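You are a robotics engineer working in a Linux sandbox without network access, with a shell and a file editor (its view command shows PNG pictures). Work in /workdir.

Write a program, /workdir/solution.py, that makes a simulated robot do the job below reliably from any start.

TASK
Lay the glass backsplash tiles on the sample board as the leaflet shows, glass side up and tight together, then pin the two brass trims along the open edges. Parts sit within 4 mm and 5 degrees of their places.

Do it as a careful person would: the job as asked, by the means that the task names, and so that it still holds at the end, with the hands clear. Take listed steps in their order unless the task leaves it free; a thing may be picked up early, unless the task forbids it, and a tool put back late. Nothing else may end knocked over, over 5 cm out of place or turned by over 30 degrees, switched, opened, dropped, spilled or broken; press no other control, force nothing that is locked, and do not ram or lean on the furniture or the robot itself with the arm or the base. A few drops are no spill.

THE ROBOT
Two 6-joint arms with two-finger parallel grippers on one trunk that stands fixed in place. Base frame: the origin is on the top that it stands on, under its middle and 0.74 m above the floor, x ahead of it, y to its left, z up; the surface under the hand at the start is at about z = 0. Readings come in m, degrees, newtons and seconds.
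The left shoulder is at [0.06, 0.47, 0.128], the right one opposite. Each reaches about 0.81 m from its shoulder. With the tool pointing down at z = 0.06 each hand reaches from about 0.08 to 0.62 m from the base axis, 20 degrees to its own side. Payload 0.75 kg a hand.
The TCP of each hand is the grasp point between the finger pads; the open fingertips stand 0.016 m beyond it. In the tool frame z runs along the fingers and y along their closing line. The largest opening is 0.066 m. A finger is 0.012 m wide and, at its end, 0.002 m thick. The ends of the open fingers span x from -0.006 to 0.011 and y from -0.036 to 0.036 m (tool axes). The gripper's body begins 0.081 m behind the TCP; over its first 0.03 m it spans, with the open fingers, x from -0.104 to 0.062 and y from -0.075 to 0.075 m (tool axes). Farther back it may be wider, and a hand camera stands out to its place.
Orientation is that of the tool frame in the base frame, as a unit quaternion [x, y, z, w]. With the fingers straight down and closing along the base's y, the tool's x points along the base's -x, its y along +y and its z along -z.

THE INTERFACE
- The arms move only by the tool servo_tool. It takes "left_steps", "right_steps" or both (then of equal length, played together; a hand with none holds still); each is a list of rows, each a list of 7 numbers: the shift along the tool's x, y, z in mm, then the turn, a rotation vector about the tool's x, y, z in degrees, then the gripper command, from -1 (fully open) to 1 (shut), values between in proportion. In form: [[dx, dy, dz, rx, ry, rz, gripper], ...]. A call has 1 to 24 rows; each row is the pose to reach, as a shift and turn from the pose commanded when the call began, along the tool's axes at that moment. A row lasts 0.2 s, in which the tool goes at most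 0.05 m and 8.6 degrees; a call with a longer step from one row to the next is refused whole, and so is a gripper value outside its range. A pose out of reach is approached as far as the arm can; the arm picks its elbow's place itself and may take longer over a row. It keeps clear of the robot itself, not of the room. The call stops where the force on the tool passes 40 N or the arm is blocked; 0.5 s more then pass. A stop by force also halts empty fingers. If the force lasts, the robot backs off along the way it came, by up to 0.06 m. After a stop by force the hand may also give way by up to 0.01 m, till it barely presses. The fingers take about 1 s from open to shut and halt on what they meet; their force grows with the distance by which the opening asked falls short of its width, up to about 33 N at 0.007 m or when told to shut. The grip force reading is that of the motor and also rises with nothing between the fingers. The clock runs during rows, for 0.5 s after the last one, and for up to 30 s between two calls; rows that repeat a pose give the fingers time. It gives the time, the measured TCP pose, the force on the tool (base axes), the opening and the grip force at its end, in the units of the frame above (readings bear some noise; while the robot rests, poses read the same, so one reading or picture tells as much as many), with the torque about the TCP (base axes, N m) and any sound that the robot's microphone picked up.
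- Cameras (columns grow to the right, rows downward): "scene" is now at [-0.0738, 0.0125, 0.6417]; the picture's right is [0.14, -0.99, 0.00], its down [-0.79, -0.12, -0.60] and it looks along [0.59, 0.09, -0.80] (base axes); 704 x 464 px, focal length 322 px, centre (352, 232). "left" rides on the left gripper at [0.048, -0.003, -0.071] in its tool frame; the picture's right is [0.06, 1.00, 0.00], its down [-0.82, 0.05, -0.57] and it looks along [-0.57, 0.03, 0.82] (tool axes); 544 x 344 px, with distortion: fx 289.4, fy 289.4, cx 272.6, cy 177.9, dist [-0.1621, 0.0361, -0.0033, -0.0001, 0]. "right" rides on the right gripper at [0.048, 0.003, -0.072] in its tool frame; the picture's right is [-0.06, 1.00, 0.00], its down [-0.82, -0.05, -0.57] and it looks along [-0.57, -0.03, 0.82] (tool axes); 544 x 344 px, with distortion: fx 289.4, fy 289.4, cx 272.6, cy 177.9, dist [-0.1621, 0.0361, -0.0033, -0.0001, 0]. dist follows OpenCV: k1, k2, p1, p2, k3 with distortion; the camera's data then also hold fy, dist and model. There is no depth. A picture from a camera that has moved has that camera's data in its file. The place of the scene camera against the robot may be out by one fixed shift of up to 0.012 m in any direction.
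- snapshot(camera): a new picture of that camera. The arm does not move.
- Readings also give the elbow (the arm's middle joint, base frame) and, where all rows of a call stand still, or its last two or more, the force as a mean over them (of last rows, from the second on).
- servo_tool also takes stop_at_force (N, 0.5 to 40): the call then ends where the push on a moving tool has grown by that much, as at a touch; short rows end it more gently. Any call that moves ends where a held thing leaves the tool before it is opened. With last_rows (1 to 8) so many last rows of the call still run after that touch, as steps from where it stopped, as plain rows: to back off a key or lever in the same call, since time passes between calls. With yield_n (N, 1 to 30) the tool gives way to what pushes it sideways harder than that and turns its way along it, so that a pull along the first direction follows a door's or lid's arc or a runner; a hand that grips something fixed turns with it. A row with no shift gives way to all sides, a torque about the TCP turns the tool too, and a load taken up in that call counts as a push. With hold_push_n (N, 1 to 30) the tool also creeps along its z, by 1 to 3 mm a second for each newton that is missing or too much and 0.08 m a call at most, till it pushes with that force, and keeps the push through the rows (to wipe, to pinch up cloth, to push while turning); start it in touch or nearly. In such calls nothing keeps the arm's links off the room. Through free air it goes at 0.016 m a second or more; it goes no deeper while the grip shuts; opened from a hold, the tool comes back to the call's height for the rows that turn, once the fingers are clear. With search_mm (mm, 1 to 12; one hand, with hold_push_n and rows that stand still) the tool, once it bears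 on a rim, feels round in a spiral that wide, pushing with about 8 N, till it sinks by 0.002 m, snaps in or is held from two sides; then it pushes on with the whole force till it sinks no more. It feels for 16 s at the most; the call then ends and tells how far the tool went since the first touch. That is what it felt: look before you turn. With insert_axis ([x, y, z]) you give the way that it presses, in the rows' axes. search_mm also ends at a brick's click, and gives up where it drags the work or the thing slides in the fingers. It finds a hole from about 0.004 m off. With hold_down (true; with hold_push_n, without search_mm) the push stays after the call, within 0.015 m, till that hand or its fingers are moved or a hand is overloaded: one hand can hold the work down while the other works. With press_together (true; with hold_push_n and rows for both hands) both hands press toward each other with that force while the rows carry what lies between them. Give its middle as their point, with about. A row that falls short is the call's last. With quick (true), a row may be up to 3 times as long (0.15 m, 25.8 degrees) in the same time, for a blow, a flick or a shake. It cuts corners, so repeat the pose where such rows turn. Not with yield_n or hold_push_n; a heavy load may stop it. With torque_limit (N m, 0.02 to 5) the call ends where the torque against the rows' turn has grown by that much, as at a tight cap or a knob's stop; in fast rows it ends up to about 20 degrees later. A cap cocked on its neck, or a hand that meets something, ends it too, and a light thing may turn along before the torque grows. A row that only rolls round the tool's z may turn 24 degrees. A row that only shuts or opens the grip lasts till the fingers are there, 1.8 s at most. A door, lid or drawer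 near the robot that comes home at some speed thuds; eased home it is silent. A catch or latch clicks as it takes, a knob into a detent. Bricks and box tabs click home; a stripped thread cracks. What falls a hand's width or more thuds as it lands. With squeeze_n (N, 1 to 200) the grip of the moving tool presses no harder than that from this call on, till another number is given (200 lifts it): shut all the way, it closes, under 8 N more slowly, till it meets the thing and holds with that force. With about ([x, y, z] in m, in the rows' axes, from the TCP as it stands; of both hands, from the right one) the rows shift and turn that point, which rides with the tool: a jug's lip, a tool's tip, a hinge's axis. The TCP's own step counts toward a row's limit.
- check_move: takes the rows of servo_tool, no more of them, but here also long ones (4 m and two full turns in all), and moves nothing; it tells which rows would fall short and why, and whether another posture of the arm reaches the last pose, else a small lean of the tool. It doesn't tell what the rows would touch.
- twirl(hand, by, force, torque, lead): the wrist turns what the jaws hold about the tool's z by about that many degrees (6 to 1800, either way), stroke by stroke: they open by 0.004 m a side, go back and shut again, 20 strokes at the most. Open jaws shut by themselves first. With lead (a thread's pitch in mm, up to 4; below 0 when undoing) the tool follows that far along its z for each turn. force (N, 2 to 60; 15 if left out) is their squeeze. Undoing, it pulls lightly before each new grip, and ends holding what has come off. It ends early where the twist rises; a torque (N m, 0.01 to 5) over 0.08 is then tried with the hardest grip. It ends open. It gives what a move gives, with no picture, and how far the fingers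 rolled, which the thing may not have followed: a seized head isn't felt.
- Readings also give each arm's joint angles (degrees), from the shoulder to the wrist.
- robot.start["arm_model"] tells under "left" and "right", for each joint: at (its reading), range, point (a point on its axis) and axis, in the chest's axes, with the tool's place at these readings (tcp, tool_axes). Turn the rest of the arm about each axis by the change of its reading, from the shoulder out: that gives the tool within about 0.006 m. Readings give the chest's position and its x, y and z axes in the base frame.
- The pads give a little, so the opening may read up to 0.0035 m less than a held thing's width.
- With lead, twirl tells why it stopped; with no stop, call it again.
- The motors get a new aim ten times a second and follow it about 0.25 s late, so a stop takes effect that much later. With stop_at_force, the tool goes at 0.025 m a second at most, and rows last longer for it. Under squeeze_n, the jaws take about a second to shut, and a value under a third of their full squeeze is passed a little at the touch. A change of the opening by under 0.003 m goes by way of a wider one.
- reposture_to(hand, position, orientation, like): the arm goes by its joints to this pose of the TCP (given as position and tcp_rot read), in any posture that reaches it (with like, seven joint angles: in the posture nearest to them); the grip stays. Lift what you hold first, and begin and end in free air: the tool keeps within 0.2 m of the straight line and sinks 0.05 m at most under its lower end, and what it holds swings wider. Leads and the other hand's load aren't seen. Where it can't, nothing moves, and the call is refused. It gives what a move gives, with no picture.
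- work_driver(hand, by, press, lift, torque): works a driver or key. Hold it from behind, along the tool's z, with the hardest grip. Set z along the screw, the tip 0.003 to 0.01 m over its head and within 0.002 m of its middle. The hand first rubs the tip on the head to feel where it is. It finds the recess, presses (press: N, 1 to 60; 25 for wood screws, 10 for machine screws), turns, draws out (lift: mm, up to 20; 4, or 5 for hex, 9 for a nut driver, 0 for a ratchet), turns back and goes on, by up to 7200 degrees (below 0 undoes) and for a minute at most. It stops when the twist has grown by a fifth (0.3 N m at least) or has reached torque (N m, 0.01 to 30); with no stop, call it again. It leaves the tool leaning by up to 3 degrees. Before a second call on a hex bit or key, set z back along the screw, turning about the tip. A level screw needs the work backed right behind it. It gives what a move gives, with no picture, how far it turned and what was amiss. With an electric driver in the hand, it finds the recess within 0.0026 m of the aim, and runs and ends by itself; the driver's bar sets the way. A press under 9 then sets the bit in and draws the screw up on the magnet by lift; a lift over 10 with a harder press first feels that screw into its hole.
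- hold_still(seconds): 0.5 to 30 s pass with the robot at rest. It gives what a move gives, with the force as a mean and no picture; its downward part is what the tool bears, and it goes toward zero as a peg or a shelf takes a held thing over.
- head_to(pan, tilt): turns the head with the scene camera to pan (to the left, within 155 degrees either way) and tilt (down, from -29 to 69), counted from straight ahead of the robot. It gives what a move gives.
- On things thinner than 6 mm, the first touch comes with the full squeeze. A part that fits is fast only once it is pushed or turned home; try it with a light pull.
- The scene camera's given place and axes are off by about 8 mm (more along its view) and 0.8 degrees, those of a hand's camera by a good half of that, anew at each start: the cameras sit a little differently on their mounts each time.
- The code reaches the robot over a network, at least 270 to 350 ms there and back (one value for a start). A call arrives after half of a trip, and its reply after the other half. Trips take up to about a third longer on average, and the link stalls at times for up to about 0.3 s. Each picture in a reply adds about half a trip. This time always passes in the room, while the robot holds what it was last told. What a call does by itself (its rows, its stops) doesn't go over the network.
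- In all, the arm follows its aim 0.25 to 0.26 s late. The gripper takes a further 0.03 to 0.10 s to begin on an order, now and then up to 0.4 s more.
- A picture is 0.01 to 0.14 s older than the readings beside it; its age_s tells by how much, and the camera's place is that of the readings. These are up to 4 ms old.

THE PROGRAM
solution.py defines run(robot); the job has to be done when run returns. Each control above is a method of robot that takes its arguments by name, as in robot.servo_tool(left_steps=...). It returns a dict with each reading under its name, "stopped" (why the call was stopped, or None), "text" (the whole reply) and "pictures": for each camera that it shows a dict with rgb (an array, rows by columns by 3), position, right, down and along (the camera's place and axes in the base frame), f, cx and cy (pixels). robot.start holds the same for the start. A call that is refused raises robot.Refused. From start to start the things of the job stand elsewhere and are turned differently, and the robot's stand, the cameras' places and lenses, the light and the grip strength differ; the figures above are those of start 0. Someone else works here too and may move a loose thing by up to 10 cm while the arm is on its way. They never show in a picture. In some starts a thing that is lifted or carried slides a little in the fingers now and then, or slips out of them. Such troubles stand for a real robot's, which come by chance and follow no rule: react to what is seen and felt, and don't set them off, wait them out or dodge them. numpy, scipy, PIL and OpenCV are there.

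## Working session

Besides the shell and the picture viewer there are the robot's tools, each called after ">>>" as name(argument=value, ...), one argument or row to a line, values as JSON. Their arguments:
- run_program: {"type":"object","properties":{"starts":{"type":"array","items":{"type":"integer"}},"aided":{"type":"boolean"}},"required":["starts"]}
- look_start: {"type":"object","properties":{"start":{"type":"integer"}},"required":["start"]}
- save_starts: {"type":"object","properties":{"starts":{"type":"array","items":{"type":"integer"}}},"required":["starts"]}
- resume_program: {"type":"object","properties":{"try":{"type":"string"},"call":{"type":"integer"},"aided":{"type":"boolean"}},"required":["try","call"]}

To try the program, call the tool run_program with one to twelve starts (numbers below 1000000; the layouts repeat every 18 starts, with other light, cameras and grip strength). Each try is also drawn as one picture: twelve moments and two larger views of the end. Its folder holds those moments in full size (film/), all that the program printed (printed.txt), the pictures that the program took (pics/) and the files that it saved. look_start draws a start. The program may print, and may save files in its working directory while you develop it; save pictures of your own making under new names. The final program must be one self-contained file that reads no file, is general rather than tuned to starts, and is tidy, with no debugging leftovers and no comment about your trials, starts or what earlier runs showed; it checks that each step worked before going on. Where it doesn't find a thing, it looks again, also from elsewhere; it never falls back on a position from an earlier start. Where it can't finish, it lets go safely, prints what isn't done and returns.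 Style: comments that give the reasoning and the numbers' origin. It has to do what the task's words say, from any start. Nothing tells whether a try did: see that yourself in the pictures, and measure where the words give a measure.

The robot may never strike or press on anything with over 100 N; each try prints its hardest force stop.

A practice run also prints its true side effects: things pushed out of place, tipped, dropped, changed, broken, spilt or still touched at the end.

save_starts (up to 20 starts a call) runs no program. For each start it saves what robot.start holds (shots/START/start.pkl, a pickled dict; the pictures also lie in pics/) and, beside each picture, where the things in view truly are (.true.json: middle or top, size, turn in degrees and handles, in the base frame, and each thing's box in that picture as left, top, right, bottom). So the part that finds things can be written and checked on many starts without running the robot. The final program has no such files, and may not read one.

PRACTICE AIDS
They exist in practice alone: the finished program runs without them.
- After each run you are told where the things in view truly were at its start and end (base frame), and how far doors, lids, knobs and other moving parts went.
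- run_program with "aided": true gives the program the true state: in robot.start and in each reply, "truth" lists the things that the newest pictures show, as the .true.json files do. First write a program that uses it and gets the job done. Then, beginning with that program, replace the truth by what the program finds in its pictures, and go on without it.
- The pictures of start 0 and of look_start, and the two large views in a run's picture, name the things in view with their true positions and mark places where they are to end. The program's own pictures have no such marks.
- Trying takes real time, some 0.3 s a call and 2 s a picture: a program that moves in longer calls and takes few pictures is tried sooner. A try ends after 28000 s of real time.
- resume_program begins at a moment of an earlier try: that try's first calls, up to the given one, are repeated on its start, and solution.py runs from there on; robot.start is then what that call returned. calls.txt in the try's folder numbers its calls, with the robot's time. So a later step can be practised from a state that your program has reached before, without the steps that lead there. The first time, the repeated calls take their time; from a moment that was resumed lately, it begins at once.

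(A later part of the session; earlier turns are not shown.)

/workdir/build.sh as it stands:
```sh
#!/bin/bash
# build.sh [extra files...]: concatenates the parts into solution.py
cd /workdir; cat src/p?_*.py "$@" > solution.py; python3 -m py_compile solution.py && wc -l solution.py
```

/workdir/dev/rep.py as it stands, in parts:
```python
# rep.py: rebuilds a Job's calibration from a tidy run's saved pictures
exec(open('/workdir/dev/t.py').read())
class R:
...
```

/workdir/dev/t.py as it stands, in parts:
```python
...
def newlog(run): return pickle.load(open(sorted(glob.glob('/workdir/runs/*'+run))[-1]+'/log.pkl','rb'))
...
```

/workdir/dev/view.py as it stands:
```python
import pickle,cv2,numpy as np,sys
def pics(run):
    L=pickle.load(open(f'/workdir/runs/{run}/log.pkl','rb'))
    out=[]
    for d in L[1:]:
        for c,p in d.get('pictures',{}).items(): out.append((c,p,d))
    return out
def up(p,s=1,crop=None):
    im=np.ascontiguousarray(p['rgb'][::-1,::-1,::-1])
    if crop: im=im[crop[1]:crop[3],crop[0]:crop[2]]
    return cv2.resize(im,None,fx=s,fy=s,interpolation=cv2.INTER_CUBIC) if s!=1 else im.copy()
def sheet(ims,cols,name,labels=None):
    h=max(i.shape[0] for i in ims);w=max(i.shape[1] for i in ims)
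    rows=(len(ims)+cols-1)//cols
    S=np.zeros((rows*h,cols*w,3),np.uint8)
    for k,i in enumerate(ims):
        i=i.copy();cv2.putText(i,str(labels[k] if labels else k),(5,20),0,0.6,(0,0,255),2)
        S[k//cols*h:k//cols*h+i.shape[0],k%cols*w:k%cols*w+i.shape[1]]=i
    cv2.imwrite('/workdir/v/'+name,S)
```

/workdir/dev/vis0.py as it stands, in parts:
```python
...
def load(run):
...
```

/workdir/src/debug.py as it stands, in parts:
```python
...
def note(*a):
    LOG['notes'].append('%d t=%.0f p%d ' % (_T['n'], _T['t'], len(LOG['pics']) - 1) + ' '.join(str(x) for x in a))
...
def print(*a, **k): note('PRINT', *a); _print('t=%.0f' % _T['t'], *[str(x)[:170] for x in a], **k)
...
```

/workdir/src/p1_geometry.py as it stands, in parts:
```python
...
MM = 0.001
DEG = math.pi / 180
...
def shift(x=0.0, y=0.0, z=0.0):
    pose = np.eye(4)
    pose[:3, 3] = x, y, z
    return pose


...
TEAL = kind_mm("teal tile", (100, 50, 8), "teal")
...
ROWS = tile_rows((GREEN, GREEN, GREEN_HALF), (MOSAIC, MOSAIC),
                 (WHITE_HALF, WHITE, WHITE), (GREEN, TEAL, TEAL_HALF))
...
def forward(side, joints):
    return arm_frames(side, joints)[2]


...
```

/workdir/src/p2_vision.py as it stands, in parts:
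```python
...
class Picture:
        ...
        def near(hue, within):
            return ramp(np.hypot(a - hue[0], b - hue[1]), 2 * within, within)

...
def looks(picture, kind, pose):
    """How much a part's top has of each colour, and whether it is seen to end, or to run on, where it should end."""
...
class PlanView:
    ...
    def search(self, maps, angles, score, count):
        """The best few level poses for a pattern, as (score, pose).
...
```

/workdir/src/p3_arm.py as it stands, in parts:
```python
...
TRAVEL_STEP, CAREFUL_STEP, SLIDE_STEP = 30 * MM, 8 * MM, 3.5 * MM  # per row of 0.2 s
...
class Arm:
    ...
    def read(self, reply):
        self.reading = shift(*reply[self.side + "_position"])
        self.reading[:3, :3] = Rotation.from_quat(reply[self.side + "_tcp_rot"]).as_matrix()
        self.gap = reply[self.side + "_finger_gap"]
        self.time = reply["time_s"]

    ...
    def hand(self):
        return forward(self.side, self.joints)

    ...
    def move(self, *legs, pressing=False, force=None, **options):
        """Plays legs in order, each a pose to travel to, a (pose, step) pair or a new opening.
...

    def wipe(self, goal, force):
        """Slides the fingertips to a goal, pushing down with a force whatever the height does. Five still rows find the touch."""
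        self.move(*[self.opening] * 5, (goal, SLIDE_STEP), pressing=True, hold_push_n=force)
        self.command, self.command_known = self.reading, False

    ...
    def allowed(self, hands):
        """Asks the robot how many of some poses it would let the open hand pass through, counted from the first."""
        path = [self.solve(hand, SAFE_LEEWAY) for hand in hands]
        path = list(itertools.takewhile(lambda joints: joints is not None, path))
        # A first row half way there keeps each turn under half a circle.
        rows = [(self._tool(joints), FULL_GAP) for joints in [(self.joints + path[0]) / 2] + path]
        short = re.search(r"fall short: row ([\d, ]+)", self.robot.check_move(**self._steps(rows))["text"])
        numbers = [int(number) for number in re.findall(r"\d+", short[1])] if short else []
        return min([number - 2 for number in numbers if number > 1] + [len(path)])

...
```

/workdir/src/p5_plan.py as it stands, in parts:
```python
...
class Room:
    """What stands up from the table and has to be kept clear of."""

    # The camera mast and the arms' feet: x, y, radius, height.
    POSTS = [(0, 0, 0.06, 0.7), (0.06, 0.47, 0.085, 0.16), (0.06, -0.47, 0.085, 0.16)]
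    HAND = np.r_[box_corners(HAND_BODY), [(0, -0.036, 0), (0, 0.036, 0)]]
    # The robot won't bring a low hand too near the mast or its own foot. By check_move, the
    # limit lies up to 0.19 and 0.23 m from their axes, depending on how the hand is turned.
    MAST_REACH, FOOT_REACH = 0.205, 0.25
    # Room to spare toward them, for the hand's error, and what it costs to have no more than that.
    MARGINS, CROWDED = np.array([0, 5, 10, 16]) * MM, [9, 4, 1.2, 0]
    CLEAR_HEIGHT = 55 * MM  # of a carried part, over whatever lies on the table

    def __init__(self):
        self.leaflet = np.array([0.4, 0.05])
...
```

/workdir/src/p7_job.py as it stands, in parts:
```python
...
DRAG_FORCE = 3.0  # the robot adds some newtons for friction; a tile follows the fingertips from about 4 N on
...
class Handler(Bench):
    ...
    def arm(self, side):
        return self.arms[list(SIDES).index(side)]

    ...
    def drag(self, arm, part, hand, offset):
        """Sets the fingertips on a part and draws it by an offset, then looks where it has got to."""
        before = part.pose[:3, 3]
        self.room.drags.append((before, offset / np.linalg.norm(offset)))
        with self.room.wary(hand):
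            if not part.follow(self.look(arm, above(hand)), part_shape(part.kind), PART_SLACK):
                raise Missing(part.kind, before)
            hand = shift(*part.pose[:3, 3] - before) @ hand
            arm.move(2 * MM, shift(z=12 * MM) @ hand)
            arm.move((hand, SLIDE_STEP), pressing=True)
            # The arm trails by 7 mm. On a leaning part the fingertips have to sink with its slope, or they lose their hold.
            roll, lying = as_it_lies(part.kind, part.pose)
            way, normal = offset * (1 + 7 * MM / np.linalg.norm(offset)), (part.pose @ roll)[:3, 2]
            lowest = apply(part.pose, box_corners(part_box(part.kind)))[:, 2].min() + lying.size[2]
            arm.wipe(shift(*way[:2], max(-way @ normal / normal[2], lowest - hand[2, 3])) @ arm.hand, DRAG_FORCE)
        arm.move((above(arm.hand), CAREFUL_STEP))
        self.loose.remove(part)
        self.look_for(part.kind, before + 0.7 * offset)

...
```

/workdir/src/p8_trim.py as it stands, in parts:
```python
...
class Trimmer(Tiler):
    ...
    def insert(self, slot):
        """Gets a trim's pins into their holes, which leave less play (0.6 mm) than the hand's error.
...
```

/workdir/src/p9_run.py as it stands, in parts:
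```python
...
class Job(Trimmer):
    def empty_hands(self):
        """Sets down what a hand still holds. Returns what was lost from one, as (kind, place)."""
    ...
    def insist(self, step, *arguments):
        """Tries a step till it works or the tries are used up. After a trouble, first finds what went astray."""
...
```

```bash
cd /workdir; python3 - <<'E'
import sys; sys.path.insert(0,'dev')
def sub(p,a,b):
    s=open(p).read(); assert s.count(a)==1,(p,a,s.count(a)); open(p,'w').write(s.replace(a,b))
sub('src/p3_arm.py','''        """Slides the fingertips to a goal, pushing down with a force whatever the height does. Five still rows find the touch."""
        self.move(*[self.opening] * 5, (goal, SLIDE_STEP), pressing=True, hold_push_n=force)
''','''        """Feels for what lies before the fingertips, then slides them by an offset while they push on it with a force."""
        # In eleven still rows the hand creeps up to 35 mm through free air.
        self.move(*[self.opening] * 11, (shift(*offset) @ self.hand, SLIDE_STEP), pressing=True, hold_push_n=force)
''')
sub('src/p3_arm.py','def wipe(self, goal, force):','def wipe(self, offset, force):')
sub('src/p7_job.py','''            arm.move(2 * MM, shift(z=12 * MM) @ hand)
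            arm.move((hand, SLIDE_STEP), pressing=True)
            # The arm trails''','''            # A part that lies askew may be a centimetre higher than it looks.
            arm.move(2 * MM, hand @ shift(z=-18 * MM), pressing=True)
            # The arm trails''')
sub('src/p7_job.py','''arm.wipe(shift(*way[:2], max(-way @ normal / normal[2], lowest - hand[2, 3])) @ arm.hand, DRAG_FORCE)''','''arm.wipe((*way[:2], max(-way @ normal / normal[2], lowest - hand[2, 3])), DRAG_FORCE)''')
E
cat > dev/x_teal.py <<'E'
# only fetches the teal tile (the one nearest the left arm's foot)
MAX_CALLS, MAX_CPU = 700, 400
_ranked0 = Room.ranked
def _ranked(self, options, wanted):
    r = _ranked0(self, options, wanted)
    if wanted == 4: note('ranked', len(r), [(round(w.cost, 1), w.arm.side[0], round(w.detail[0].lean / DEG), round(w.detail[0].along * 1e3), np.round(w.hands[0][:3, 3] * 1e3)) for w in r[:4]])
    return r
_ranked.__name__ = '_ranked'; Room.ranked = _ranked
def _work(self):
    self.insist(self.calibrate); self.insist(self.survey)
    self.insist(self.fetch, TEAL, ROWS[3][1].place)
    self.empty_hands()
Job.work = _work
Job.finish = lambda self: None
E
./build.sh src/debug.py dev/x_teal.py
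```

```text
2591 solution.py
```

>>> run_program(
  starts=[103,111,31,67,57,19],
  aided=true,
)

```text
start 103: the program ran to its end; ended at 275 s after 325 calls; force stops 0; side effects: none; picture: runs/033_start103/film.png
truly, at the start (base frame, m): sample board middle [0.288, 0.045, 0.017], turned 88.0 degrees; green tile middle [0.371, 0.477, 0.026], turned -96.0 degrees; green half tile middle [0.36, 0.358, 0.026], turned -96.0 degrees; blue mosaic strip middle [0.293, -0.233, 0.026], turned -81.0 degrees; blue mosaic strip middle [0.348, -0.225, 0.026], turned -81.0 degrees; white half tile middle [0.28, 0.365, 0.026], turned -96.0 degrees; white tile middle [0.412, -0.212, 0.026], turned -81.0 degrees; green tile middle [0.229, -0.24, 0.026], turned -81.0 degrees; teal half tile middle [0.439, 0.35, 0.026], turned -96.0 degrees; short brass trim middle [0.342, -0.461, 0.012], turned 153.0 degrees; long brass trim middle [0.336, -0.38, 0.028], turned 9.0 degrees; trim board middle [0.321, -0.281, 0.015], turned -81.0 degrees; leaflet middle [0.623, 0.043, 0.133], turned -93.0 degrees; tile board middle [0.337, 0.435, 0.011], turned -96.0 degrees
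truly, at the end (base frame, m): sample board middle [0.288, 0.045, 0.017], turned 88.0 degrees; blue mosaic strip middle [0.293, -0.233, 0.026], turned -81.0 degrees; blue mosaic strip middle [0.348, -0.225, 0.026], turned -81.0 degrees; white tile middle [0.412, -0.212, 0.026], turned -81.0 degrees; green tile middle [0.229, -0.24, 0.026], turned -81.0 degrees; teal tile middle [0.247, 0.147, 0.024], turned 118.0 degrees; short brass trim middle [0.342, -0.461, 0.012], turned 153.0 degrees; long brass trim middle [0.336, -0.38, 0.028], turned 9.0 degrees; trim board middle [0.321, -0.281, 0.015], turned -81.0 degrees; round vase middle [0.6, -0.56, 0.095], turned 110.0 degrees; candelabra stand middle [0.225, 0.06, -0.177], turned -90.0 degrees; tile board middle [0.337, 0.435, 0.011], turned -96.0 degrees; leaflet middle [0.623, 0.043, 0.133], turned -93.0 degrees; scroll arm middle [0.125, 0.338, -0.231], turned -90.0 degrees
t=163 Trouble: the left arm fell short of its goal
t=163 Trouble: no hand can bring the teal tile to its place
calls 325 pics 34 sim s 274.9 cpu 22

start 111: the program ran to its end; ended at 219 s after 233 calls; force stops 0; side effects: none; picture: runs/033_start111/film.png
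truly, at the start (base frame, m): sample board middle [0.315, 0.076, 0.017], turned -166.0 degrees; green tile middle [0.459, 0.433, 0.026], turned -93.0 degrees; green tile middle [0.379, 0.437, 0.026], turned -93.0 degrees; green half tile middle [0.373, 0.318, 0.026], turned -93.0 degrees; blue mosaic strip middle [0.37, -0.204, 0.026], turned -96.0 degrees; blue mosaic strip middle [0.424, -0.21, 0.026], turned -96.0 degrees; white tile middle [0.489, -0.214, 0.026], turned -96.0 degrees; white tile middle [0.299, 0.441, 0.026], turned -93.0 degrees; green tile middle [0.305, -0.194, 0.026], turned -96.0 degrees; teal half tile middle [0.453, 0.314, 0.026], turned -93.0 degrees; short brass trim middle [0.271, -0.303, 0.021], turned 162.0 degrees; long brass trim middle [0.333, -0.417, 0.012], turned -2.0 degrees; tile board middle [0.347, 0.394, 0.011], turned -93.0 degrees; trim board middle [0.384, -0.258, 0.015], turned -96.0 degrees; leaflet middle [0.66, 0.144, 0.133], turned -84.0 degrees
truly, at the end (base frame, m): sample board middle [0.315, 0.076, 0.017], turned -166.0 degrees; green tile middle [0.379, 0.437, 0.026], turned -93.0 degrees; blue mosaic strip middle [0.37, -0.204, 0.026], turned -96.0 degrees; blue mosaic strip middle [0.424, -0.21, 0.026], turned -96.0 degrees; white tile middle [0.489, -0.214, 0.026], turned -96.0 degrees; green tile middle [0.305, -0.194, 0.026], turned -96.0 degrees; teal tile middle [0.181, 0.121, 0.024], turned -77.0 degrees; short brass trim middle [0.271, -0.303, 0.021], turned 162.0 degrees; long brass trim middle [0.333, -0.417, 0.012], turned -2.0 degrees; trim board middle [0.384, -0.258, 0.015], turned -96.0 degrees; candelabra stand middle [0.275, 0.06, -0.177], turned -90.0 degrees; tile board middle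 [0.347, 0.394, 0.011], turned -93.0 degrees; round vase middle [0.65, -0.56, 0.095], turned 110.0 degrees; scroll arm middle [0.175, 0.338, -0.231], turned -90.0 degrees; scroll arm middle [0.275, 0.338, -0.231], turned -90.0 degrees; scroll arm middle [0.375, 0.338, -0.231], turned -90.0 degrees
t=164 Trouble: the left arm fell short of its goal
calls 233 pics 30 sim s 219.3 cpu 16

start 31: the program ran to its end; ended at 191 s after 149 calls; force stops 0; side effects: none; picture: runs/033_start31/film.png
truly, at the start (base frame, m): sample board middle [0.288, 0.045, 0.017], turned 88.0 degrees; green tile middle [0.451, 0.469, 0.026], turned -96.0 degrees; green tile middle [0.371, 0.477, 0.026], turned -96.0 degrees; green half tile middle [0.36, 0.358, 0.026], turned -96.0 degrees; blue mosaic strip middle [0.293, -0.233, 0.026], turned -81.0 degrees; blue mosaic strip middle [0.348, -0.225, 0.026], turned -81.0 degrees; white half tile middle [0.28, 0.365, 0.026], turned -96.0 degrees; white tile middle [0.412, -0.212, 0.026], turned -81.0 degrees; green tile middle [0.229, -0.24, 0.026], turned -81.0 degrees; teal half tile middle [0.439, 0.35, 0.026], turned -96.0 degrees; short brass trim middle [0.342, -0.461, 0.012], turned 153.0 degrees; long brass trim middle [0.336, -0.38, 0.028], turned 9.0 degrees; trim board middle [0.321, -0.281, 0.015], turned -81.0 degrees; leaflet middle [0.623, 0.043, 0.133], turned -93.0 degrees; tile board middle [0.337, 0.435, 0.011], turned -96.0 degrees
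truly, at the end (base frame, m): sample board middle [0.288, 0.045, 0.017], turned 88.0 degrees; blue mosaic strip middle [0.293, -0.233, 0.026], turned -81.0 degrees; blue mosaic strip middle [0.348, -0.225, 0.026], turned -81.0 degrees; white tile middle [0.412, -0.212, 0.026], turned -81.0 degrees; green tile middle [0.229, -0.24, 0.026], turned -81.0 degrees; teal tile middle [0.249, 0.148, 0.024], turned 117.0 degrees; short brass trim middle [0.342, -0.461, 0.012], turned 153.0 degrees; long brass trim middle [0.336, -0.38, 0.028], turned 9.0 degrees; trim board middle [0.321, -0.281, 0.015], turned -81.0 degrees; round vase middle [0.6, -0.56, 0.095], turned 110.0 degrees; candelabra stand middle [0.225, 0.06, -0.177], turned -90.0 degrees; tile board middle [0.337, 0.435, 0.011], turned -96.0 degrees; leaflet middle [0.623, 0.043, 0.133], turned -93.0 degrees; scroll arm middle [0.225, 0.338, -0.231], turned -90.0 degrees; scroll arm middle [0.125, 0.338, -0.231], turned -90.0 degrees
calls 149 pics 28 sim s 191.3 cpu 15

start 67: the program ran to its end; ended at 357 s after 500 calls; force stops 0; side effects: none; picture: runs/033_start67/film.png
truly, at the start (base frame, m): sample board middle [0.288, 0.045, 0.017], turned 88.0 degrees; green tile middle [0.451, 0.469, 0.026], turned -96.0 degrees; green tile middle [0.371, 0.477, 0.026], turned -96.0 degrees; green half tile middle [0.36, 0.358, 0.026], turned -96.0 degrees; blue mosaic strip middle [0.293, -0.233, 0.026], turned -81.0 degrees; blue mosaic strip middle [0.348, -0.225, 0.026], turned -81.0 degrees; white half tile middle [0.28, 0.365, 0.026], turned -96.0 degrees; white tile middle [0.412, -0.212, 0.026], turned -81.0 degrees; green tile middle [0.229, -0.24, 0.026], turned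 -81.0 degrees; teal half tile middle [0.439, 0.35, 0.026], turned -96.0 degrees; short brass trim middle [0.342, -0.461, 0.012], turned 153.0 degrees; long brass trim middle [0.336, -0.38, 0.028], turned 9.0 degrees; trim board middle [0.321, -0.282, 0.015], turned -81.0 degrees; leaflet middle [0.623, 0.043, 0.133], turned -93.0 degrees; tile board middle [0.337, 0.435, 0.011], turned -96.0 degrees
truly, at the end (base frame, m): sample board middle [0.288, 0.045, 0.017], turned 88.0 degrees; blue mosaic strip middle [0.293, -0.233, 0.026], turned -81.0 degrees; blue mosaic strip middle [0.348, -0.225, 0.026], turned -81.0 degrees; white tile middle [0.412, -0.212, 0.026], turned -81.0 degrees; green tile middle [0.229, -0.24, 0.026], turned -81.0 degrees; teal tile middle [0.247, 0.128, 0.024], turned 117.0 degrees; short brass trim middle [0.342, -0.461, 0.012], turned 153.0 degrees; long brass trim middle [0.336, -0.38, 0.028], turned 9.0 degrees; trim board middle [0.321, -0.282, 0.015], turned -81.0 degrees; round vase middle [0.6, -0.56, 0.095], turned 110.0 degrees; candelabra stand middle [0.225, 0.06, -0.177], turned -90.0 degrees; leaflet middle [0.623, 0.043, 0.133], turned -93.0 degrees; tile board middle [0.337, 0.435, 0.011], turned -96.0 degrees; scroll arm middle [0.125, 0.338, -0.231], turned -90.0 degrees
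t=161 Trouble: the left arm fell short of its goal
t=161 Trouble: no hand can bring the teal tile to its place
t=250 Trouble: the left arm fell short of its goal
t=250 Trouble: no hand can bring the teal tile to its place
calls 500 pics 40 sim s 357.0 cpu 30

start 57: the program ran to its end; ended at 195 s after 151 calls; force stops 0; side effects: none; picture: runs/033_start57/film.png
truly, at the start (base frame, m): sample board middle [0.315, 0.076, 0.017], turned -166.0 degrees; green tile middle [0.459, 0.433, 0.026], turned -93.0 degrees; green tile middle [0.379, 0.437, 0.026], turned -93.0 degrees; green half tile middle [0.373, 0.318, 0.026], turned -93.0 degrees; blue mosaic strip middle [0.37, -0.204, 0.026], turned -96.0 degrees; blue mosaic strip middle [0.424, -0.21, 0.026], turned -96.0 degrees; white half tile middle [0.293, 0.322, 0.026], turned -93.0 degrees; white tile middle [0.489, -0.214, 0.026], turned -96.0 degrees; white tile middle [0.299, 0.441, 0.026], turned -93.0 degrees; green tile middle [0.305, -0.194, 0.026], turned -96.0 degrees; teal tile middle [0.219, 0.445, 0.026], turned -93.0 degrees; teal half tile middle [0.453, 0.314, 0.026], turned -93.0 degrees; short brass trim middle [0.271, -0.303, 0.021], turned 162.0 degrees; long brass trim middle [0.333, -0.417, 0.012], turned -2.0 degrees; trim board middle [0.384, -0.258, 0.015], turned -96.0 degrees; tile board middle [0.347, 0.394, 0.011], turned -93.0 degrees
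truly, at the end (base frame, m): sample board middle [0.315, 0.076, 0.017], turned -166.0 degrees; green tile middle [0.459, 0.433, 0.026], turned -93.0 degrees; green tile middle [0.379, 0.437, 0.026], turned -93.0 degrees; green half tile middle [0.373, 0.318, 0.026], turned -93.0 degrees; blue mosaic strip middle [0.37, -0.204, 0.026], turned -96.0 degrees; blue mosaic strip middle [0.424, -0.21, 0.026], turned -96.0 degrees; white half tile middle [0.293, 0.322, 0.026], turned -93.0 degrees; white tile middle [0.489, -0.214, 0.026], turned -96.0 degrees; white tile middle [0.299, 0.441, 0.026], turned -93.0 degrees; green tile middle [0.305, -0.194, 0.026], turned -96.0 degrees; teal tile middle [0.385, 0.124, 0.024], turned 134.0 degrees; teal half tile middle [0.453, 0.314, 0.026], turned -93.0 degrees; short brass trim middle [0.271, -0.303, 0.021], turned 162.0 degrees; long brass trim middle [0.333, -0.417, 0.012], turned -2.0 degrees; leaflet middle [0.66, 0.144, 0.133], turned -84.0 degrees; tile board middle [0.347, 0.394, 0.011], turned -93.0 degrees
calls 151 pics 28 sim s 194.5 cpu 14

start 19: the program ran to its end; ended at 191 s after 149 calls; force stops 0; side effects: none; picture: runs/033_start19/film.png
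truly, at the start (base frame, m): sample board middle [0.313, 0.116, 0.017], turned -94.0 degrees; green tile middle [0.453, 0.571, 0.026], turned -77.0 degrees; green tile middle [0.375, 0.553, 0.026], turned -77.0 degrees; green half tile middle [0.403, 0.436, 0.026], turned -77.0 degrees; blue mosaic strip middle [0.267, -0.139, 0.026], turned -92.0 degrees; blue mosaic strip middle [0.322, -0.141, 0.026], turned -92.0 degrees; white half tile middle [0.325, 0.418, 0.026], turned -77.0 degrees; white tile middle [0.387, -0.141, 0.026], turned -92.0 degrees; white tile middle [0.297, 0.535, 0.026], turned -77.0 degrees; green tile middle [0.202, -0.133, 0.026], turned -92.0 degrees; teal half tile middle [0.48, 0.455, 0.026], turned -77.0 degrees; short brass trim middle [0.283, -0.242, 0.028], turned -2.0 degrees; long brass trim middle [0.226, -0.336, 0.012], turned -179.0 degrees; trim board middle [0.285, -0.192, 0.015], turned -92.0 degrees; leaflet middle [0.584, 0.095, 0.133], turned -84.0 degrees; tile board middle [0.356, 0.502, 0.011], turned -77.0 degrees
truly, at the end (base frame, m): sample board middle [0.313, 0.116, 0.017], turned -94.0 degrees; green tile middle [0.453, 0.571, 0.026], turned -77.0 degrees; green tile middle [0.375, 0.553, 0.026], turned -77.0 degrees; blue mosaic strip middle [0.267, -0.139, 0.026], turned -92.0 degrees; blue mosaic strip middle [0.322, -0.141, 0.026], turned -92.0 degrees; white tile middle [0.387, -0.141, 0.026], turned -92.0 degrees; white tile middle [0.297, 0.535, 0.026], turned -77.0 degrees; green tile middle [0.202, -0.133, 0.026], turned -92.0 degrees; teal tile middle [0.278, 0.017, 0.024], turned -64.0 degrees; short brass trim middle [0.283, -0.242, 0.028], turned -2.0 degrees; long brass trim middle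 [0.226, -0.336, 0.012], turned -179.0 degrees; trim board middle [0.285, -0.192, 0.015], turned -92.0 degrees; leaflet middle [0.584, 0.095, 0.133], turned -84.0 degrees; round vase middle [0.6, -0.51, 0.095], turned 110.0 degrees; candelabra stand middle [0.225, 0.11, -0.177], turned -90.0 degrees
calls 149 pics 28 sim s 190.4 cpu 16
```

```bash
cd /workdir; for s in 103 111 67 31; do echo == $s; grep -v "SAVE\|survey\|locate" runs/033_start$s/notes.txt | sed 's/np.float64//g; s/array//g' | cut -c1-230 | head -14; done; cat > /tmp/a.py <<'E'
exec(open('/workdir/dev/t.py').read())
for s in (103,111,67):
    L=newlog('033_start%d'%s)
    for p in L['plays']:
        if p['stopped']:
            c=[c for c in L['calls'] if c['n']==p['n']][0];print(s,p['n'],p['where'],c['reply']['text'][:330].replace('\n',' '))
            print(' before',forward('left',p['before'])[:3,3]*1e3,p['before']/DEG)
            for q in p['rows'][-6:]: print('   ',forward('left',q)[:3,3]*1e3,q/DEG)
            print(' after',forward('left',p['after'])[:3,3]*1e3,p['after']/DEG)
E
python3 /tmp/a.py
```

```text
== 103
32 t=71 p14 calibrate [ 2.  -0.5  0.1 -4.9 -0.6  1.8 -0.9  0.1 -0.4  1.3  0.2  1.5] [292.5  43.2  20.    0.    0.   87.7]
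135 t=122 p24 ranked 3 [((9.4), 'l', 30, -40, ([216., 531.,  27.])), ((12.0), 'l', -23, 40, ([216., 531.,  27.])), ((15.3), 'l', -16, 40, ([216., 531.,  26.]))]
135 t=122 p24 ranked 104 [((0.0), 'l', 0, 0, ([339.,  56.,  22.])), ((0.1), 'l', 8, 0, ([339.,  56.,  22.])), ((0.2), 'l', -8, 0, ([339.,  56.,  22.])), ((0.2), 'l', 16, 0, ([339.,  56.,  23.]))]
140 t=163 p25 PRINT Trouble: the left arm fell short of its goal
220 t=163 p25 ranked 0 []
220 t=163 p25 ranked 104 [((0.0), 'l', 0, 0, ([339.,  56.,  22.])), ((0.1), 'l', 8, 0, ([339.,  56.,  22.])), ((0.2), 'l', -8, 0, ([339.,  56.,  22.])), ((0.2), 'l', 16, 0, ([339.,  56.,  23.]))]
220 t=163 p25 PRINT Trouble: no hand can bring the teal tile to its place
312 t=215 p30 ranked 1 [((16.7), 'l', -23, 40, ([215., 529.,  32.]))]
312 t=215 p30 ranked 104 [((0.0), 'l', 0, 0, ([339.,  56.,  22.])), ((0.1), 'l', 8, 0, ([339.,  56.,  22.])), ((0.2), 'l', -8, 0, ([339.,  56.,  22.])), ((0.2), 'l', 16, 0, ([339.,  56.,  23.]))]
319 t=259 p32 pick True left teal tile [213. 491.  28.] lean -23 gap 48.7
324 t=272 p33 lower [-0.7  1.8  1.   0.   0.3 -0.2]
325 t=275 p33 set_down [ 100.   45.    4.   -0.   -0. -150.]
== 111
32 t=71 p14 calibrate [ 2.1 -0.6 -0.1 -4.6  0.2  1.1  0.7 -0.3  0.1 -0.2 -2.2 -0.1] [ 318.3   75.8   20.    -0.    -0.  -165.7]
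135 t=123 p24 ranked 19 [((4.5), 'l', -23, 0, ([218., 443.,  25.])), ((4.7), 'l', 23, 0, ([218., 443.,  25.])), ((4.8), 'l', -16, 40, ([217., 403.,  24.])), ((5.0), 'l', 30, 0, ([218., 443.,  26.]))]
135 t=123 p24 ranked 88 [((0.1), 'l', 0, 0, ([293., 117.,  22.])), ((0.1), 'l', -8, 0, ([293., 117.,  22.])), ((0.1), 'l', 8, 0, ([293., 117.,  22.])), ((0.1), 'l', 0, 0, ([293., 117.,  22.]))]
141 t=164 p26 PRINT Trouble: the left arm fell short of its goal
221 t=164 p26 ranked 3 [((5.0), 'l', -23, 40, ([217., 405.,  25.])), ((7.6), 'l', -16, 40, ([217., 405.,  24.])), ((11.8), 'l', -23, 20, ([217., 425.,  26.]))]
221 t=164 p26 ranked 88 [((0.1), 'l', 0, 0, ([293., 117.,  22.])), ((0.1), 'l', -8, 0, ([293., 117.,  22.])), ((0.1), 'l', 8, 0, ([293., 117.,  22.])), ((0.1), 'l', 0, 0, ([293., 117.,  22.]))]
229 t=208 p28 pick True left teal tile [218. 446.  29.] lean -23 gap 48.7
232 t=216 p29 lower [ 0.6 -0.   0.4  0.   0.2  0.3]
233 t=219 p29 set_down [120. -75.   4.   0.   0.  90.]
== 67
32 t=70 p14 calibrate [ 1.9 -0.4  0.1 -5.1 -0.7  1.6 -0.8 -0.2  0.2  1.3 -0.1  1.5] [291.3  42.7  20.    0.    0.   87.6]
135 t=121 p24 ranked 3 [((9.4), 'l', 30, -40, ([216., 531.,  27.])), ((12.0), 'l', -23, 40, ([216., 531.,  26.])), ((15.3), 'l', -16, 40, ([216., 531.,  26.]))]
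135 t=121 p24 ranked 104 [((0.0), 'l', 0, 0, ([338.,  55.,  22.])), ((0.1), 'l', 8, 0, ([338.,  55.,  22.])), ((0.2), 'l', -8, 0, ([338.,  55.,  22.])), ((0.2), 'l', 16, 0, ([338.,  55.,  23.]))]
140 t=161 p25 PRINT Trouble: the left arm fell short of its goal
220 t=161 p25 ranked 0 []
220 t=161 p25 ranked 104 [((0.0), 'l', 0, 0, ([338.,  55.,  22.])), ((0.1), 'l', 8, 0, ([338.,  55.,  22.])), ((0.2), 'l', -8, 0, ([338.,  55.,  22.])), ((0.2), 'l', 16, 0, ([338.,  55.,  23.]))]
220 t=161 p25 PRINT Trouble: no hand can bring the teal tile to its place
312 t=211 p30 ranked 2 [((15.3), 'l', 30, -40, ([217., 531.,  27.])), ((17.9), 'l', -23, 40, ([217., 531.,  26.]))]
312 t=211 p30 ranked 104 [((0.0), 'l', 0, 0, ([338.,  55.,  22.])), ((0.1), 'l', 8, 0, ([338.,  55.,  22.])), ((0.2), 'l', -8, 0, ([338.,  55.,  22.])), ((0.2), 'l', 16, 0, ([338.,  55.,  23.]))]
316 t=250 p31 PRINT Trouble: the left arm fell short of its goal
396 t=250 p31 ranked 0 []
396 t=250 p31 ranked 104 [((0.0), 'l', 0, 0, ([338.,  55.,  22.])), ((0.1), 'l', 8, 0, ([338.,  55.,  22.])), ((0.2), 'l', -8, 0, ([338.,  55.,  22.])), ((0.2), 'l', 16, 0, ([338.,  55.,  23.]))]
396 t=250 p31 PRINT Trouble: no hand can bring the teal tile to its place
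488 t=300 p36 ranked 3 [((21.2), 'l', -16, 40, ([216., 531.,  26.])), ((21.4), 'l', 30, -40, ([216., 531.,  27.])), ((24.0), 'l', -23, 40, ([216., 531.,  26.]))]
== 31
32 t=74 p14 calibrate [ 1.8 -0.5  0.2 -5.  -0.6  1.6 -0.8  0.  -0.1  1.4  0.   1.6] [291.1  43.   20.    0.    0.   87.5]
135 t=126 p24 ranked 4 [((9.3), 'l', -23, 40, ([217., 531.,  25.])), ((9.4), 'l', 30, -40, ([217., 531.,  26.])), ((14.4), 'l', 23, -40, ([217., 531.,  25.])), ((15.3), 'l', -16, 40, ([217., 531.,  25.]))]
135 t=126 p24 ranked 104 [((0.0), 'l', 0, 0, ([337.,  55.,  22.])), ((0.1), 'l', 8, 0, ([337.,  55.,  22.])), ((0.2), 'l', -8, 0, ([337.,  55.,  22.])), ((0.2), 'l', 16, 0, ([337.,  55.,  23.]))]
143 t=175 p26 pick True left teal tile [214. 490.  28.] lean -23 gap 48.5
148 t=188 p27 lower [0.  1.8 1.3 0.3 0.3 0.1]
149 t=191 p27 set_down [ 100.   45.    4.   -0.   -0. -150.]
103 140 fetch>pick>move time_s: 162.8 left_position: [0.2051, 0.5345, 0.0604] left_tcp_rot: [0.737, 0.635, -0.191, 0.128] left_contact_force: [4.2, 5.4, -0.9] left_wrist_torque: [-0.22, 0.08, -0.01] left_finger_gap: 0.0659 left_finger_force: 0.1 left_joint angles: [-41.7, -11.5, 0.0, 142.0, 14.7, 72.9, -147.5] left_elbow: [0.0597, 0.47, 0.4356] left ha
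 before [201.67 533.79  65.1 ] [ 44.35 -11.28 138.56 -15.2   80.44 148.57]
    [201.91 532.29  53.02] [ 42.6  -12.17 140.99 -14.59  75.74 147.52]
    [202.87 531.12  39.79] [ 40.88 -12.   143.12 -14.16  71.02 146.66]
    [202.87 531.12  39.79] [ 40.88 -12.   143.12 -14.16  71.02 146.66]
    [202.87 531.12  39.79] [ 40.88 -12.   143.12 -14.16  71.02 146.66]
    [203.79 531.73  39.54] [ 41.01 -11.46 142.79 -14.28  71.17 146.86]
 after [203.71 531.41  44.18] [ 41.74 -11.61 142.17 -14.72  72.8  147.53]
111 141 fetch>pick>descend>move time_s: 163.7 left_position: [0.2289, 0.4357, 0.0483] left_tcp_rot: [0.72, 0.648, 0.193, -0.157] left_contact_force: [3.1, -2.3, 7.3] left_wrist_torque: [0.19, 0.45, 0.17] left_finger_gap: 0.0654 left_finger_force: 0.1 left_joint angles: [40.1, -13.6, 0.0, 148.1, -27.3, 64.2, -39.8] left_elbow: [0.0494, 0.4786, 0.4303] left hand
 before [228.38 448.05  43.24] [-40.63 -15.18 148.03  27.15  66.03  39.4 ]
    [225.93 449.64  33.25] [-40.01 -13.2  148.8   26.97  64.06  39.7 ]
    [225.97 449.25  26.34] [-39.5  -11.91 149.21  26.92  62.22  39.81]
    [225.97 449.25  26.34] [-39.5  -11.91 149.21  26.92  62.22  39.81]
    [225.97 449.25  26.34] [-39.5  -11.91 149.21  26.92  62.22  39.81]
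    [228.72 447.17  29.38] [-39.63 -12.65 148.88  27.04  62.37  39.61]
 after [230.46 447.07  36.35] [-40.03 -13.67 148.23  27.3   64.07  39.83]
67 140 fetch>pick>move time_s: 160.6 left_position: [0.206, 0.5354, 0.0588] left_tcp_rot: [0.736, 0.637, -0.194, 0.125] left_contact_force: [3.0, 3.4, 1.3] left_wrist_torque: [-0.11, 0.06, -0.01] left_finger_gap: 0.0662 left_finger_force: 0.2 left_joint angles: [-41.5, -10.9, 0.0, 141.8, 14.5, 72.6, -147.1] left_elbow: [0.0611, 0.4703, 0.4325] left ha
 before [203.91 534.75  65.32] [ 43.79 -10.97 138.09 -15.04  80.39 148.3 ]
    [203.04 533.08  52.71] [ 42.34 -11.81 140.7  -14.46  75.68 147.26]
    [201.51 530.54  35.94] [ 40.92 -10.44 142.99 -14.06  70.96 146.4 ]
    [201.51 530.54  35.94] [ 40.92 -10.44 142.99 -14.06  70.96 146.4 ]
    [201.51 530.54  35.94] [ 40.92 -10.44 142.99 -14.06  70.96 146.4 ]
    [203.79 532.35  38.63] [ 41.05 -11.04 142.66 -14.18  71.11 146.6 ]
 after [204.47 532.33  42.59] [ 41.49 -10.91 141.9  -14.51  72.58 147.  ]
67 316 fetch>pick>move time_s: 249.5 left_position: [0.2054, 0.5365, 0.061] left_tcp_rot: [0.734, 0.639, -0.2, 0.119] left_contact_force: [0.2, 1.0, 4.7] left_wrist_torque: [-0.15, 0.09, -0.03] left_finger_gap: 0.0662 left_finger_force: 0.0 left_joint angles: [-41.2, -10.7, 0.0, 141.2, 13.8, 73.5, -145.9] left_elbow: [0.062, 0.4704, 0.4332] left hand 
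 before [201.73 534.6   64.12] [ 43.92 -11.36 138.61 -14.76  80.   148.47]
    [200.71 532.4   48.89] [ 41.98 -10.4  140.64 -13.91  75.69 146.55]
    [201.8  531.89  36.71] [ 40.12 -10.07 142.37 -13.21  71.39 144.85]
    [201.8  531.89  36.71] [ 40.12 -10.07 142.37 -13.21  71.39 144.85]
    [201.8  531.89  36.71] [ 40.12 -10.07 142.37 -13.21  71.39 144.85]
    [204.24 533.78  39.75] [ 40.25 -10.81 142.04 -13.33  71.54 145.05]
 after [203.59 533.45  44.82] [ 41.26 -10.76 141.28 -13.87  73.54 145.97]
```

```bash
cd /workdir; ls runs/*/near.pkl; cat > /tmp/a.py <<'E'
exec(open('/workdir/dev/t.py').read())
L=newlog('033_start103')
for c in L['calls']:
    if c['n'] in (140,): print(c['reply']['text'][320:900])
C=Counter(re.sub(r'[\d.]+','N',c['reply']['text'])[:330] for c in L['calls'] if c['name']=='check_move')
for k,v in C.most_common(6): print(v,k)
print([c['reply']['text'] for c in L['calls'] if c['n']==145])
D=pickle.load(open(glob.glob('runs/023*/near.pkl')[0],'rb'));rows=[]
for d in D:
    if not d['foot']: continue
    m=re.search(r"fall short: row ([\d, ]+)",d['text']);n=[int(x) for x in re.findall(r'\d+',m[1])] if m else []
    n=[x for x in n if x>2];H=d['poses'][2]
    if H[2,3]>.03: continue
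    lim=d['rs'][min(n)-3] if n else d['rs'][-1]-.004;u=np.array([math.cos(d['b']),math.sin(d['b']),0])
    rows.append((u@H[:3,0],u@H[:3,1],math.asin(u@H[:3,2])/DEG,H[2,3]*1e3,d['grip'],lim*1e3))
rows=np.array(rows);print(len(rows))
s=rows[np.abs(rows[:,1])>.8];print(s[np.argsort(s[:,2])])
E
python3 /tmp/a.py
```

```text
runs/015_start3/near.pkl
runs/016_start3/near.pkl
runs/023_start1/near.pkl
6]
left hand out of reach, approached as far as the arm can: row 2 (row 2: the arm would meet the robot's body; short by 0.004 m and 1.0 degrees)
right_position: [0.2918, -0.4685, 0.1658]
right_tcp_rot: [-0.024, 1.0, -0.01, 0.0]
right_contact_force: [0.3, -0.5, -0.1]
right_wrist_torque: [0.02, 0.08, 0.04]
right_finger_gap: 0.0658
right_finger_force: 0.0
right_joint angles: [1.3, -22.8, 0.0, 124.8, -1.1, 78.1, -1.2]
right_elbow: [-0.0033, -0.4684, 0.4271]
left joints allow a turn about the tool's z of: [20.0, 0.0]
chest position: [0.0001, 0.0, 0.1279]
chest axes: [[1.0, 0.0,
106 left hand would fall short: row N, N, N, N (row N: the arm would meet the robot's body; short by N m and N degrees; no clear posture reaches the last pose from here)
74 left hand would fall short: row N, N, N, N, N, N (row N: the arm would meet the robot's body; short by N m and N degrees; no clear posture reaches the last pose from here)
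52 left hand would fall short: row N, N, N, N, N (row N: the arm would meet the robot's body; short by N m and N degrees; no clear posture reaches the last pose from here)
3 left hand would fall short: row N, N (row N: the arm would meet the robot's body; short by N m and N degrees; no clear posture reaches the last pose from here)
2 left hand would fall short: row N, N, N, N (row N: the arm would meet the robot's body; short by N m and N degrees; no clear posture reaches the last pose from here; it does with the tool turned by [N, N, N] degrees about the base axes)
2 left hand would fall short: row N, N, N, N, N, N (row N: the arm would meet the robot's body; short by N m and N degrees; no clear posture reaches the last pose from here; it does with the tool turned by [N, N, N] degrees about the base axes)
["left hand would fall short: row 1, 2, 3, 4, 5, 6 (row 1: the arm would meet the robot's body; short by 0.028 m and 29.0 degrees; no clear posture reaches the last pose from here)"]
201
[[  0.13  -0.94 -17.61  12.    -1.   143.  ]
 [ -0.51   0.81 -16.31  12.    -1.   147.5 ]
 [  0.09  -0.96 -16.11  24.    -1.   147.5 ]
 [ -0.48   0.84 -15.15  24.     0.5  143.  ]
 [  0.5    0.83 -14.75  24.    -1.   152.  ]
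 [  0.55   0.8  -13.    24.    -1.   152.  ]
 [  0.49   0.84 -12.22  12.     0.5  156.5 ]
 [  0.33  -0.93 -10.3   24.    -1.   152.  ]
 [ -0.25   0.95  -9.85  24.    -1.   161.  ]
 [ -0.52   0.84  -9.45  24.    -1.   156.5 ]
 [ -0.47  -0.87  -9.38  24.    -1.   152.  ]
 [  0.11  -0.98  -9.05  24.    -1.   161.  ]
 [ -0.29   0.95  -8.62  12.     0.5  156.5 ]
 [  0.55   0.82  -8.32  24.    -1.   165.5 ]
 [ -0.15  -0.98  -8.23  24.    -1.   161.  ]
 [ -0.52   0.84  -8.03  12.     0.5  152.  ]
 [  0.25   0.96  -5.65  24.    -1.   165.5 ]
 [  0.41   0.91  -5.03  24.    -1.   170.  ]
 [  0.18   0.98  -4.8   24.    -1.   165.5 ]
 [  0.4    0.91  -4.28  24.     0.5  165.5 ]
 [  0.42   0.9   -4.27  24.    -1.   170.  ]
 [  0.14   0.99  -4.18  24.    -1.   165.5 ]
 [  0.56  -0.82  -4.04  24.    -1.   165.5 ]
 [ -0.19  -0.98  -3.59  24.     0.5  170.  ]
 [ -0.22   0.97  -3.49  24.    -1.   170.  ]
 [  0.58   0.81  -3.34  24.     0.5  215.  ]
 [ -0.3   -0.95  -3.14  24.    -1.   161.  ]
 [  0.22  -0.98  -2.93  24.    -1.   161.  ]
 [ -0.27   0.96  -2.9   24.     0.5  165.5 ]
 [  0.3    0.95  -2.79  12.     0.5  165.5 ]
 [ -0.38  -0.92  -2.53  24.    -1.   170.  ]
 [ -0.54  -0.84  -2.18  12.    -1.   161.  ]
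 [  0.17  -0.98  -2.18  12.     0.5  174.5 ]
 [ -0.21  -0.98  -2.04  24.    -1.   165.5 ]
 [ -0.22   0.97  -1.68  12.    -1.   170.  ]
 [ -0.36  -0.93  -1.47  24.    -1.   161.  ]
 [ -0.29  -0.96  -1.33  24.     0.5  170.  ]
 [ -0.16  -0.99  -1.01  24.    -1.   165.5 ]
 [ -0.07   1.    -0.91  24.    -1.   170.  ]
 [ -0.49   0.87  -0.91  24.    -1.   170.  ]
 [  0.03  -1.    -0.78  24.    -1.   165.5 ]
 [ -0.38  -0.92  -0.65  24.    -1.   174.5 ]
 [ -0.39  -0.92  -0.39  12.    -1.   174.5 ]
 [ -0.12   0.99  -0.14  24.    -1.   170.  ]
 [ -0.    -1.     0.02  24.     0.5  170.  ]
 [ -0.32  -0.95   0.09  12.     0.5  174.5 ]
 [  0.11   0.99   0.23  24.    -1.   174.5 ]
 [ -0.02  -1.     0.39  24.     0.5  170.  ]
 [ -0.07   1.     0.41  24.    -1.   170.  ]
 [ -0.21   0.98   0.42  12.    -1.   170.  ]
 [  0.25  -0.97   0.52  24.    -1.   170.  ]
 [  0.41   0.91   0.59  24.    -1.   174.5 ]
 [  0.35   0.94   0.62  12.    -1.   179.  ]
 [ -0.36   0.93   1.06  12.    -1.   179.  ]
 [ -0.04   1.     1.09  24.    -1.   165.5 ]
 [  0.06  -1.     1.26  24.    -1.   170.  ]
 [  0.06  -1.     1.26  12.     0.5  174.5 ]
 [  0.16   0.99   1.36  24.     0.5  170.  ]
 [ -0.43  -0.9    1.53  24.    -1.   174.5 ]
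 [ -0.43   0.9    1.83  12.    -1.   174.5 ]
 [ -0.51   0.86   1.96  24.    -1.   165.5 ]
 [  0.1    0.99   2.06  24.    -1.   170.  ]
 [ -0.23   0.97   2.1   24.     0.5  174.5 ]
 [  0.19   0.98   2.29  24.    -1.   170.  ]
 [  0.25   0.97   2.55  24.     0.5  174.5 ]
 [ -0.51  -0.86   2.66  24.    -1.   170.  ]
 [  0.34  -0.94   2.67  24.     0.5  174.5 ]
 [ -0.13   0.99   2.76  24.    -1.   170.  ]
 [ -0.43  -0.9    4.1   12.    -1.   179.  ]
 [ -0.17  -0.98   4.51  24.    -1.   165.5 ]
 [  0.44   0.89   5.41  24.     0.5  174.5 ]
 [  0.28   0.95   5.71  24.    -1.   174.5 ]
 [  0.23   0.97   5.77  24.     0.5  165.5 ]
 [  0.08   0.99   6.04  24.    -1.   179.  ]
 [ -0.57   0.81   6.4   12.     0.5  183.5 ]
 [ -0.4   -0.91   6.55  24.     0.5  174.5 ]
 [ -0.29   0.95   7.07  24.    -1.   183.5 ]
 [  0.55  -0.82   7.47  12.     0.5  188.  ]
 [  0.45   0.88   8.65  12.    -1.   179.  ]
 [ -0.55  -0.82   9.44  24.     0.5  179.  ]
 [  0.41  -0.9    9.56  24.    -1.   188.  ]
 [ -0.51  -0.84   9.65  24.    -1.   183.5 ]
 [  0.11  -0.98   9.68  12.    -1.   197.  ]
 [ -0.17  -0.97  10.45  24.     0.5  183.5 ]
 [ -0.35   0.92  11.05  24.    -1.   188.  ]
 [  0.46  -0.87  11.06  24.    -1.   188.  ]
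 [  0.36  -0.91  12.28  24.    -1.   188.  ]
 [  0.44   0.87  12.37  24.    -1.   192.5 ]
 [ -0.34   0.91  12.45  12.     0.5  188.  ]
 [  0.55   0.81  13.22  24.     0.5  188.  ]
 [ -0.51   0.83  13.25  12.    -1.   179.  ]
 [ -0.35   0.91  13.52  12.    -1.   192.5 ]
 [  0.04   0.96  15.49  12.     0.5  206.  ]
 [ -0.02  -0.96  15.74  24.    -1.   197.  ]
 [  0.5    0.82  16.28  24.    -1.   192.5 ]
 [  0.06  -0.95  17.54  12.    -1.   215.  ]
 [ -0.48  -0.8   20.76  24.     0.5  197.  ]]
```

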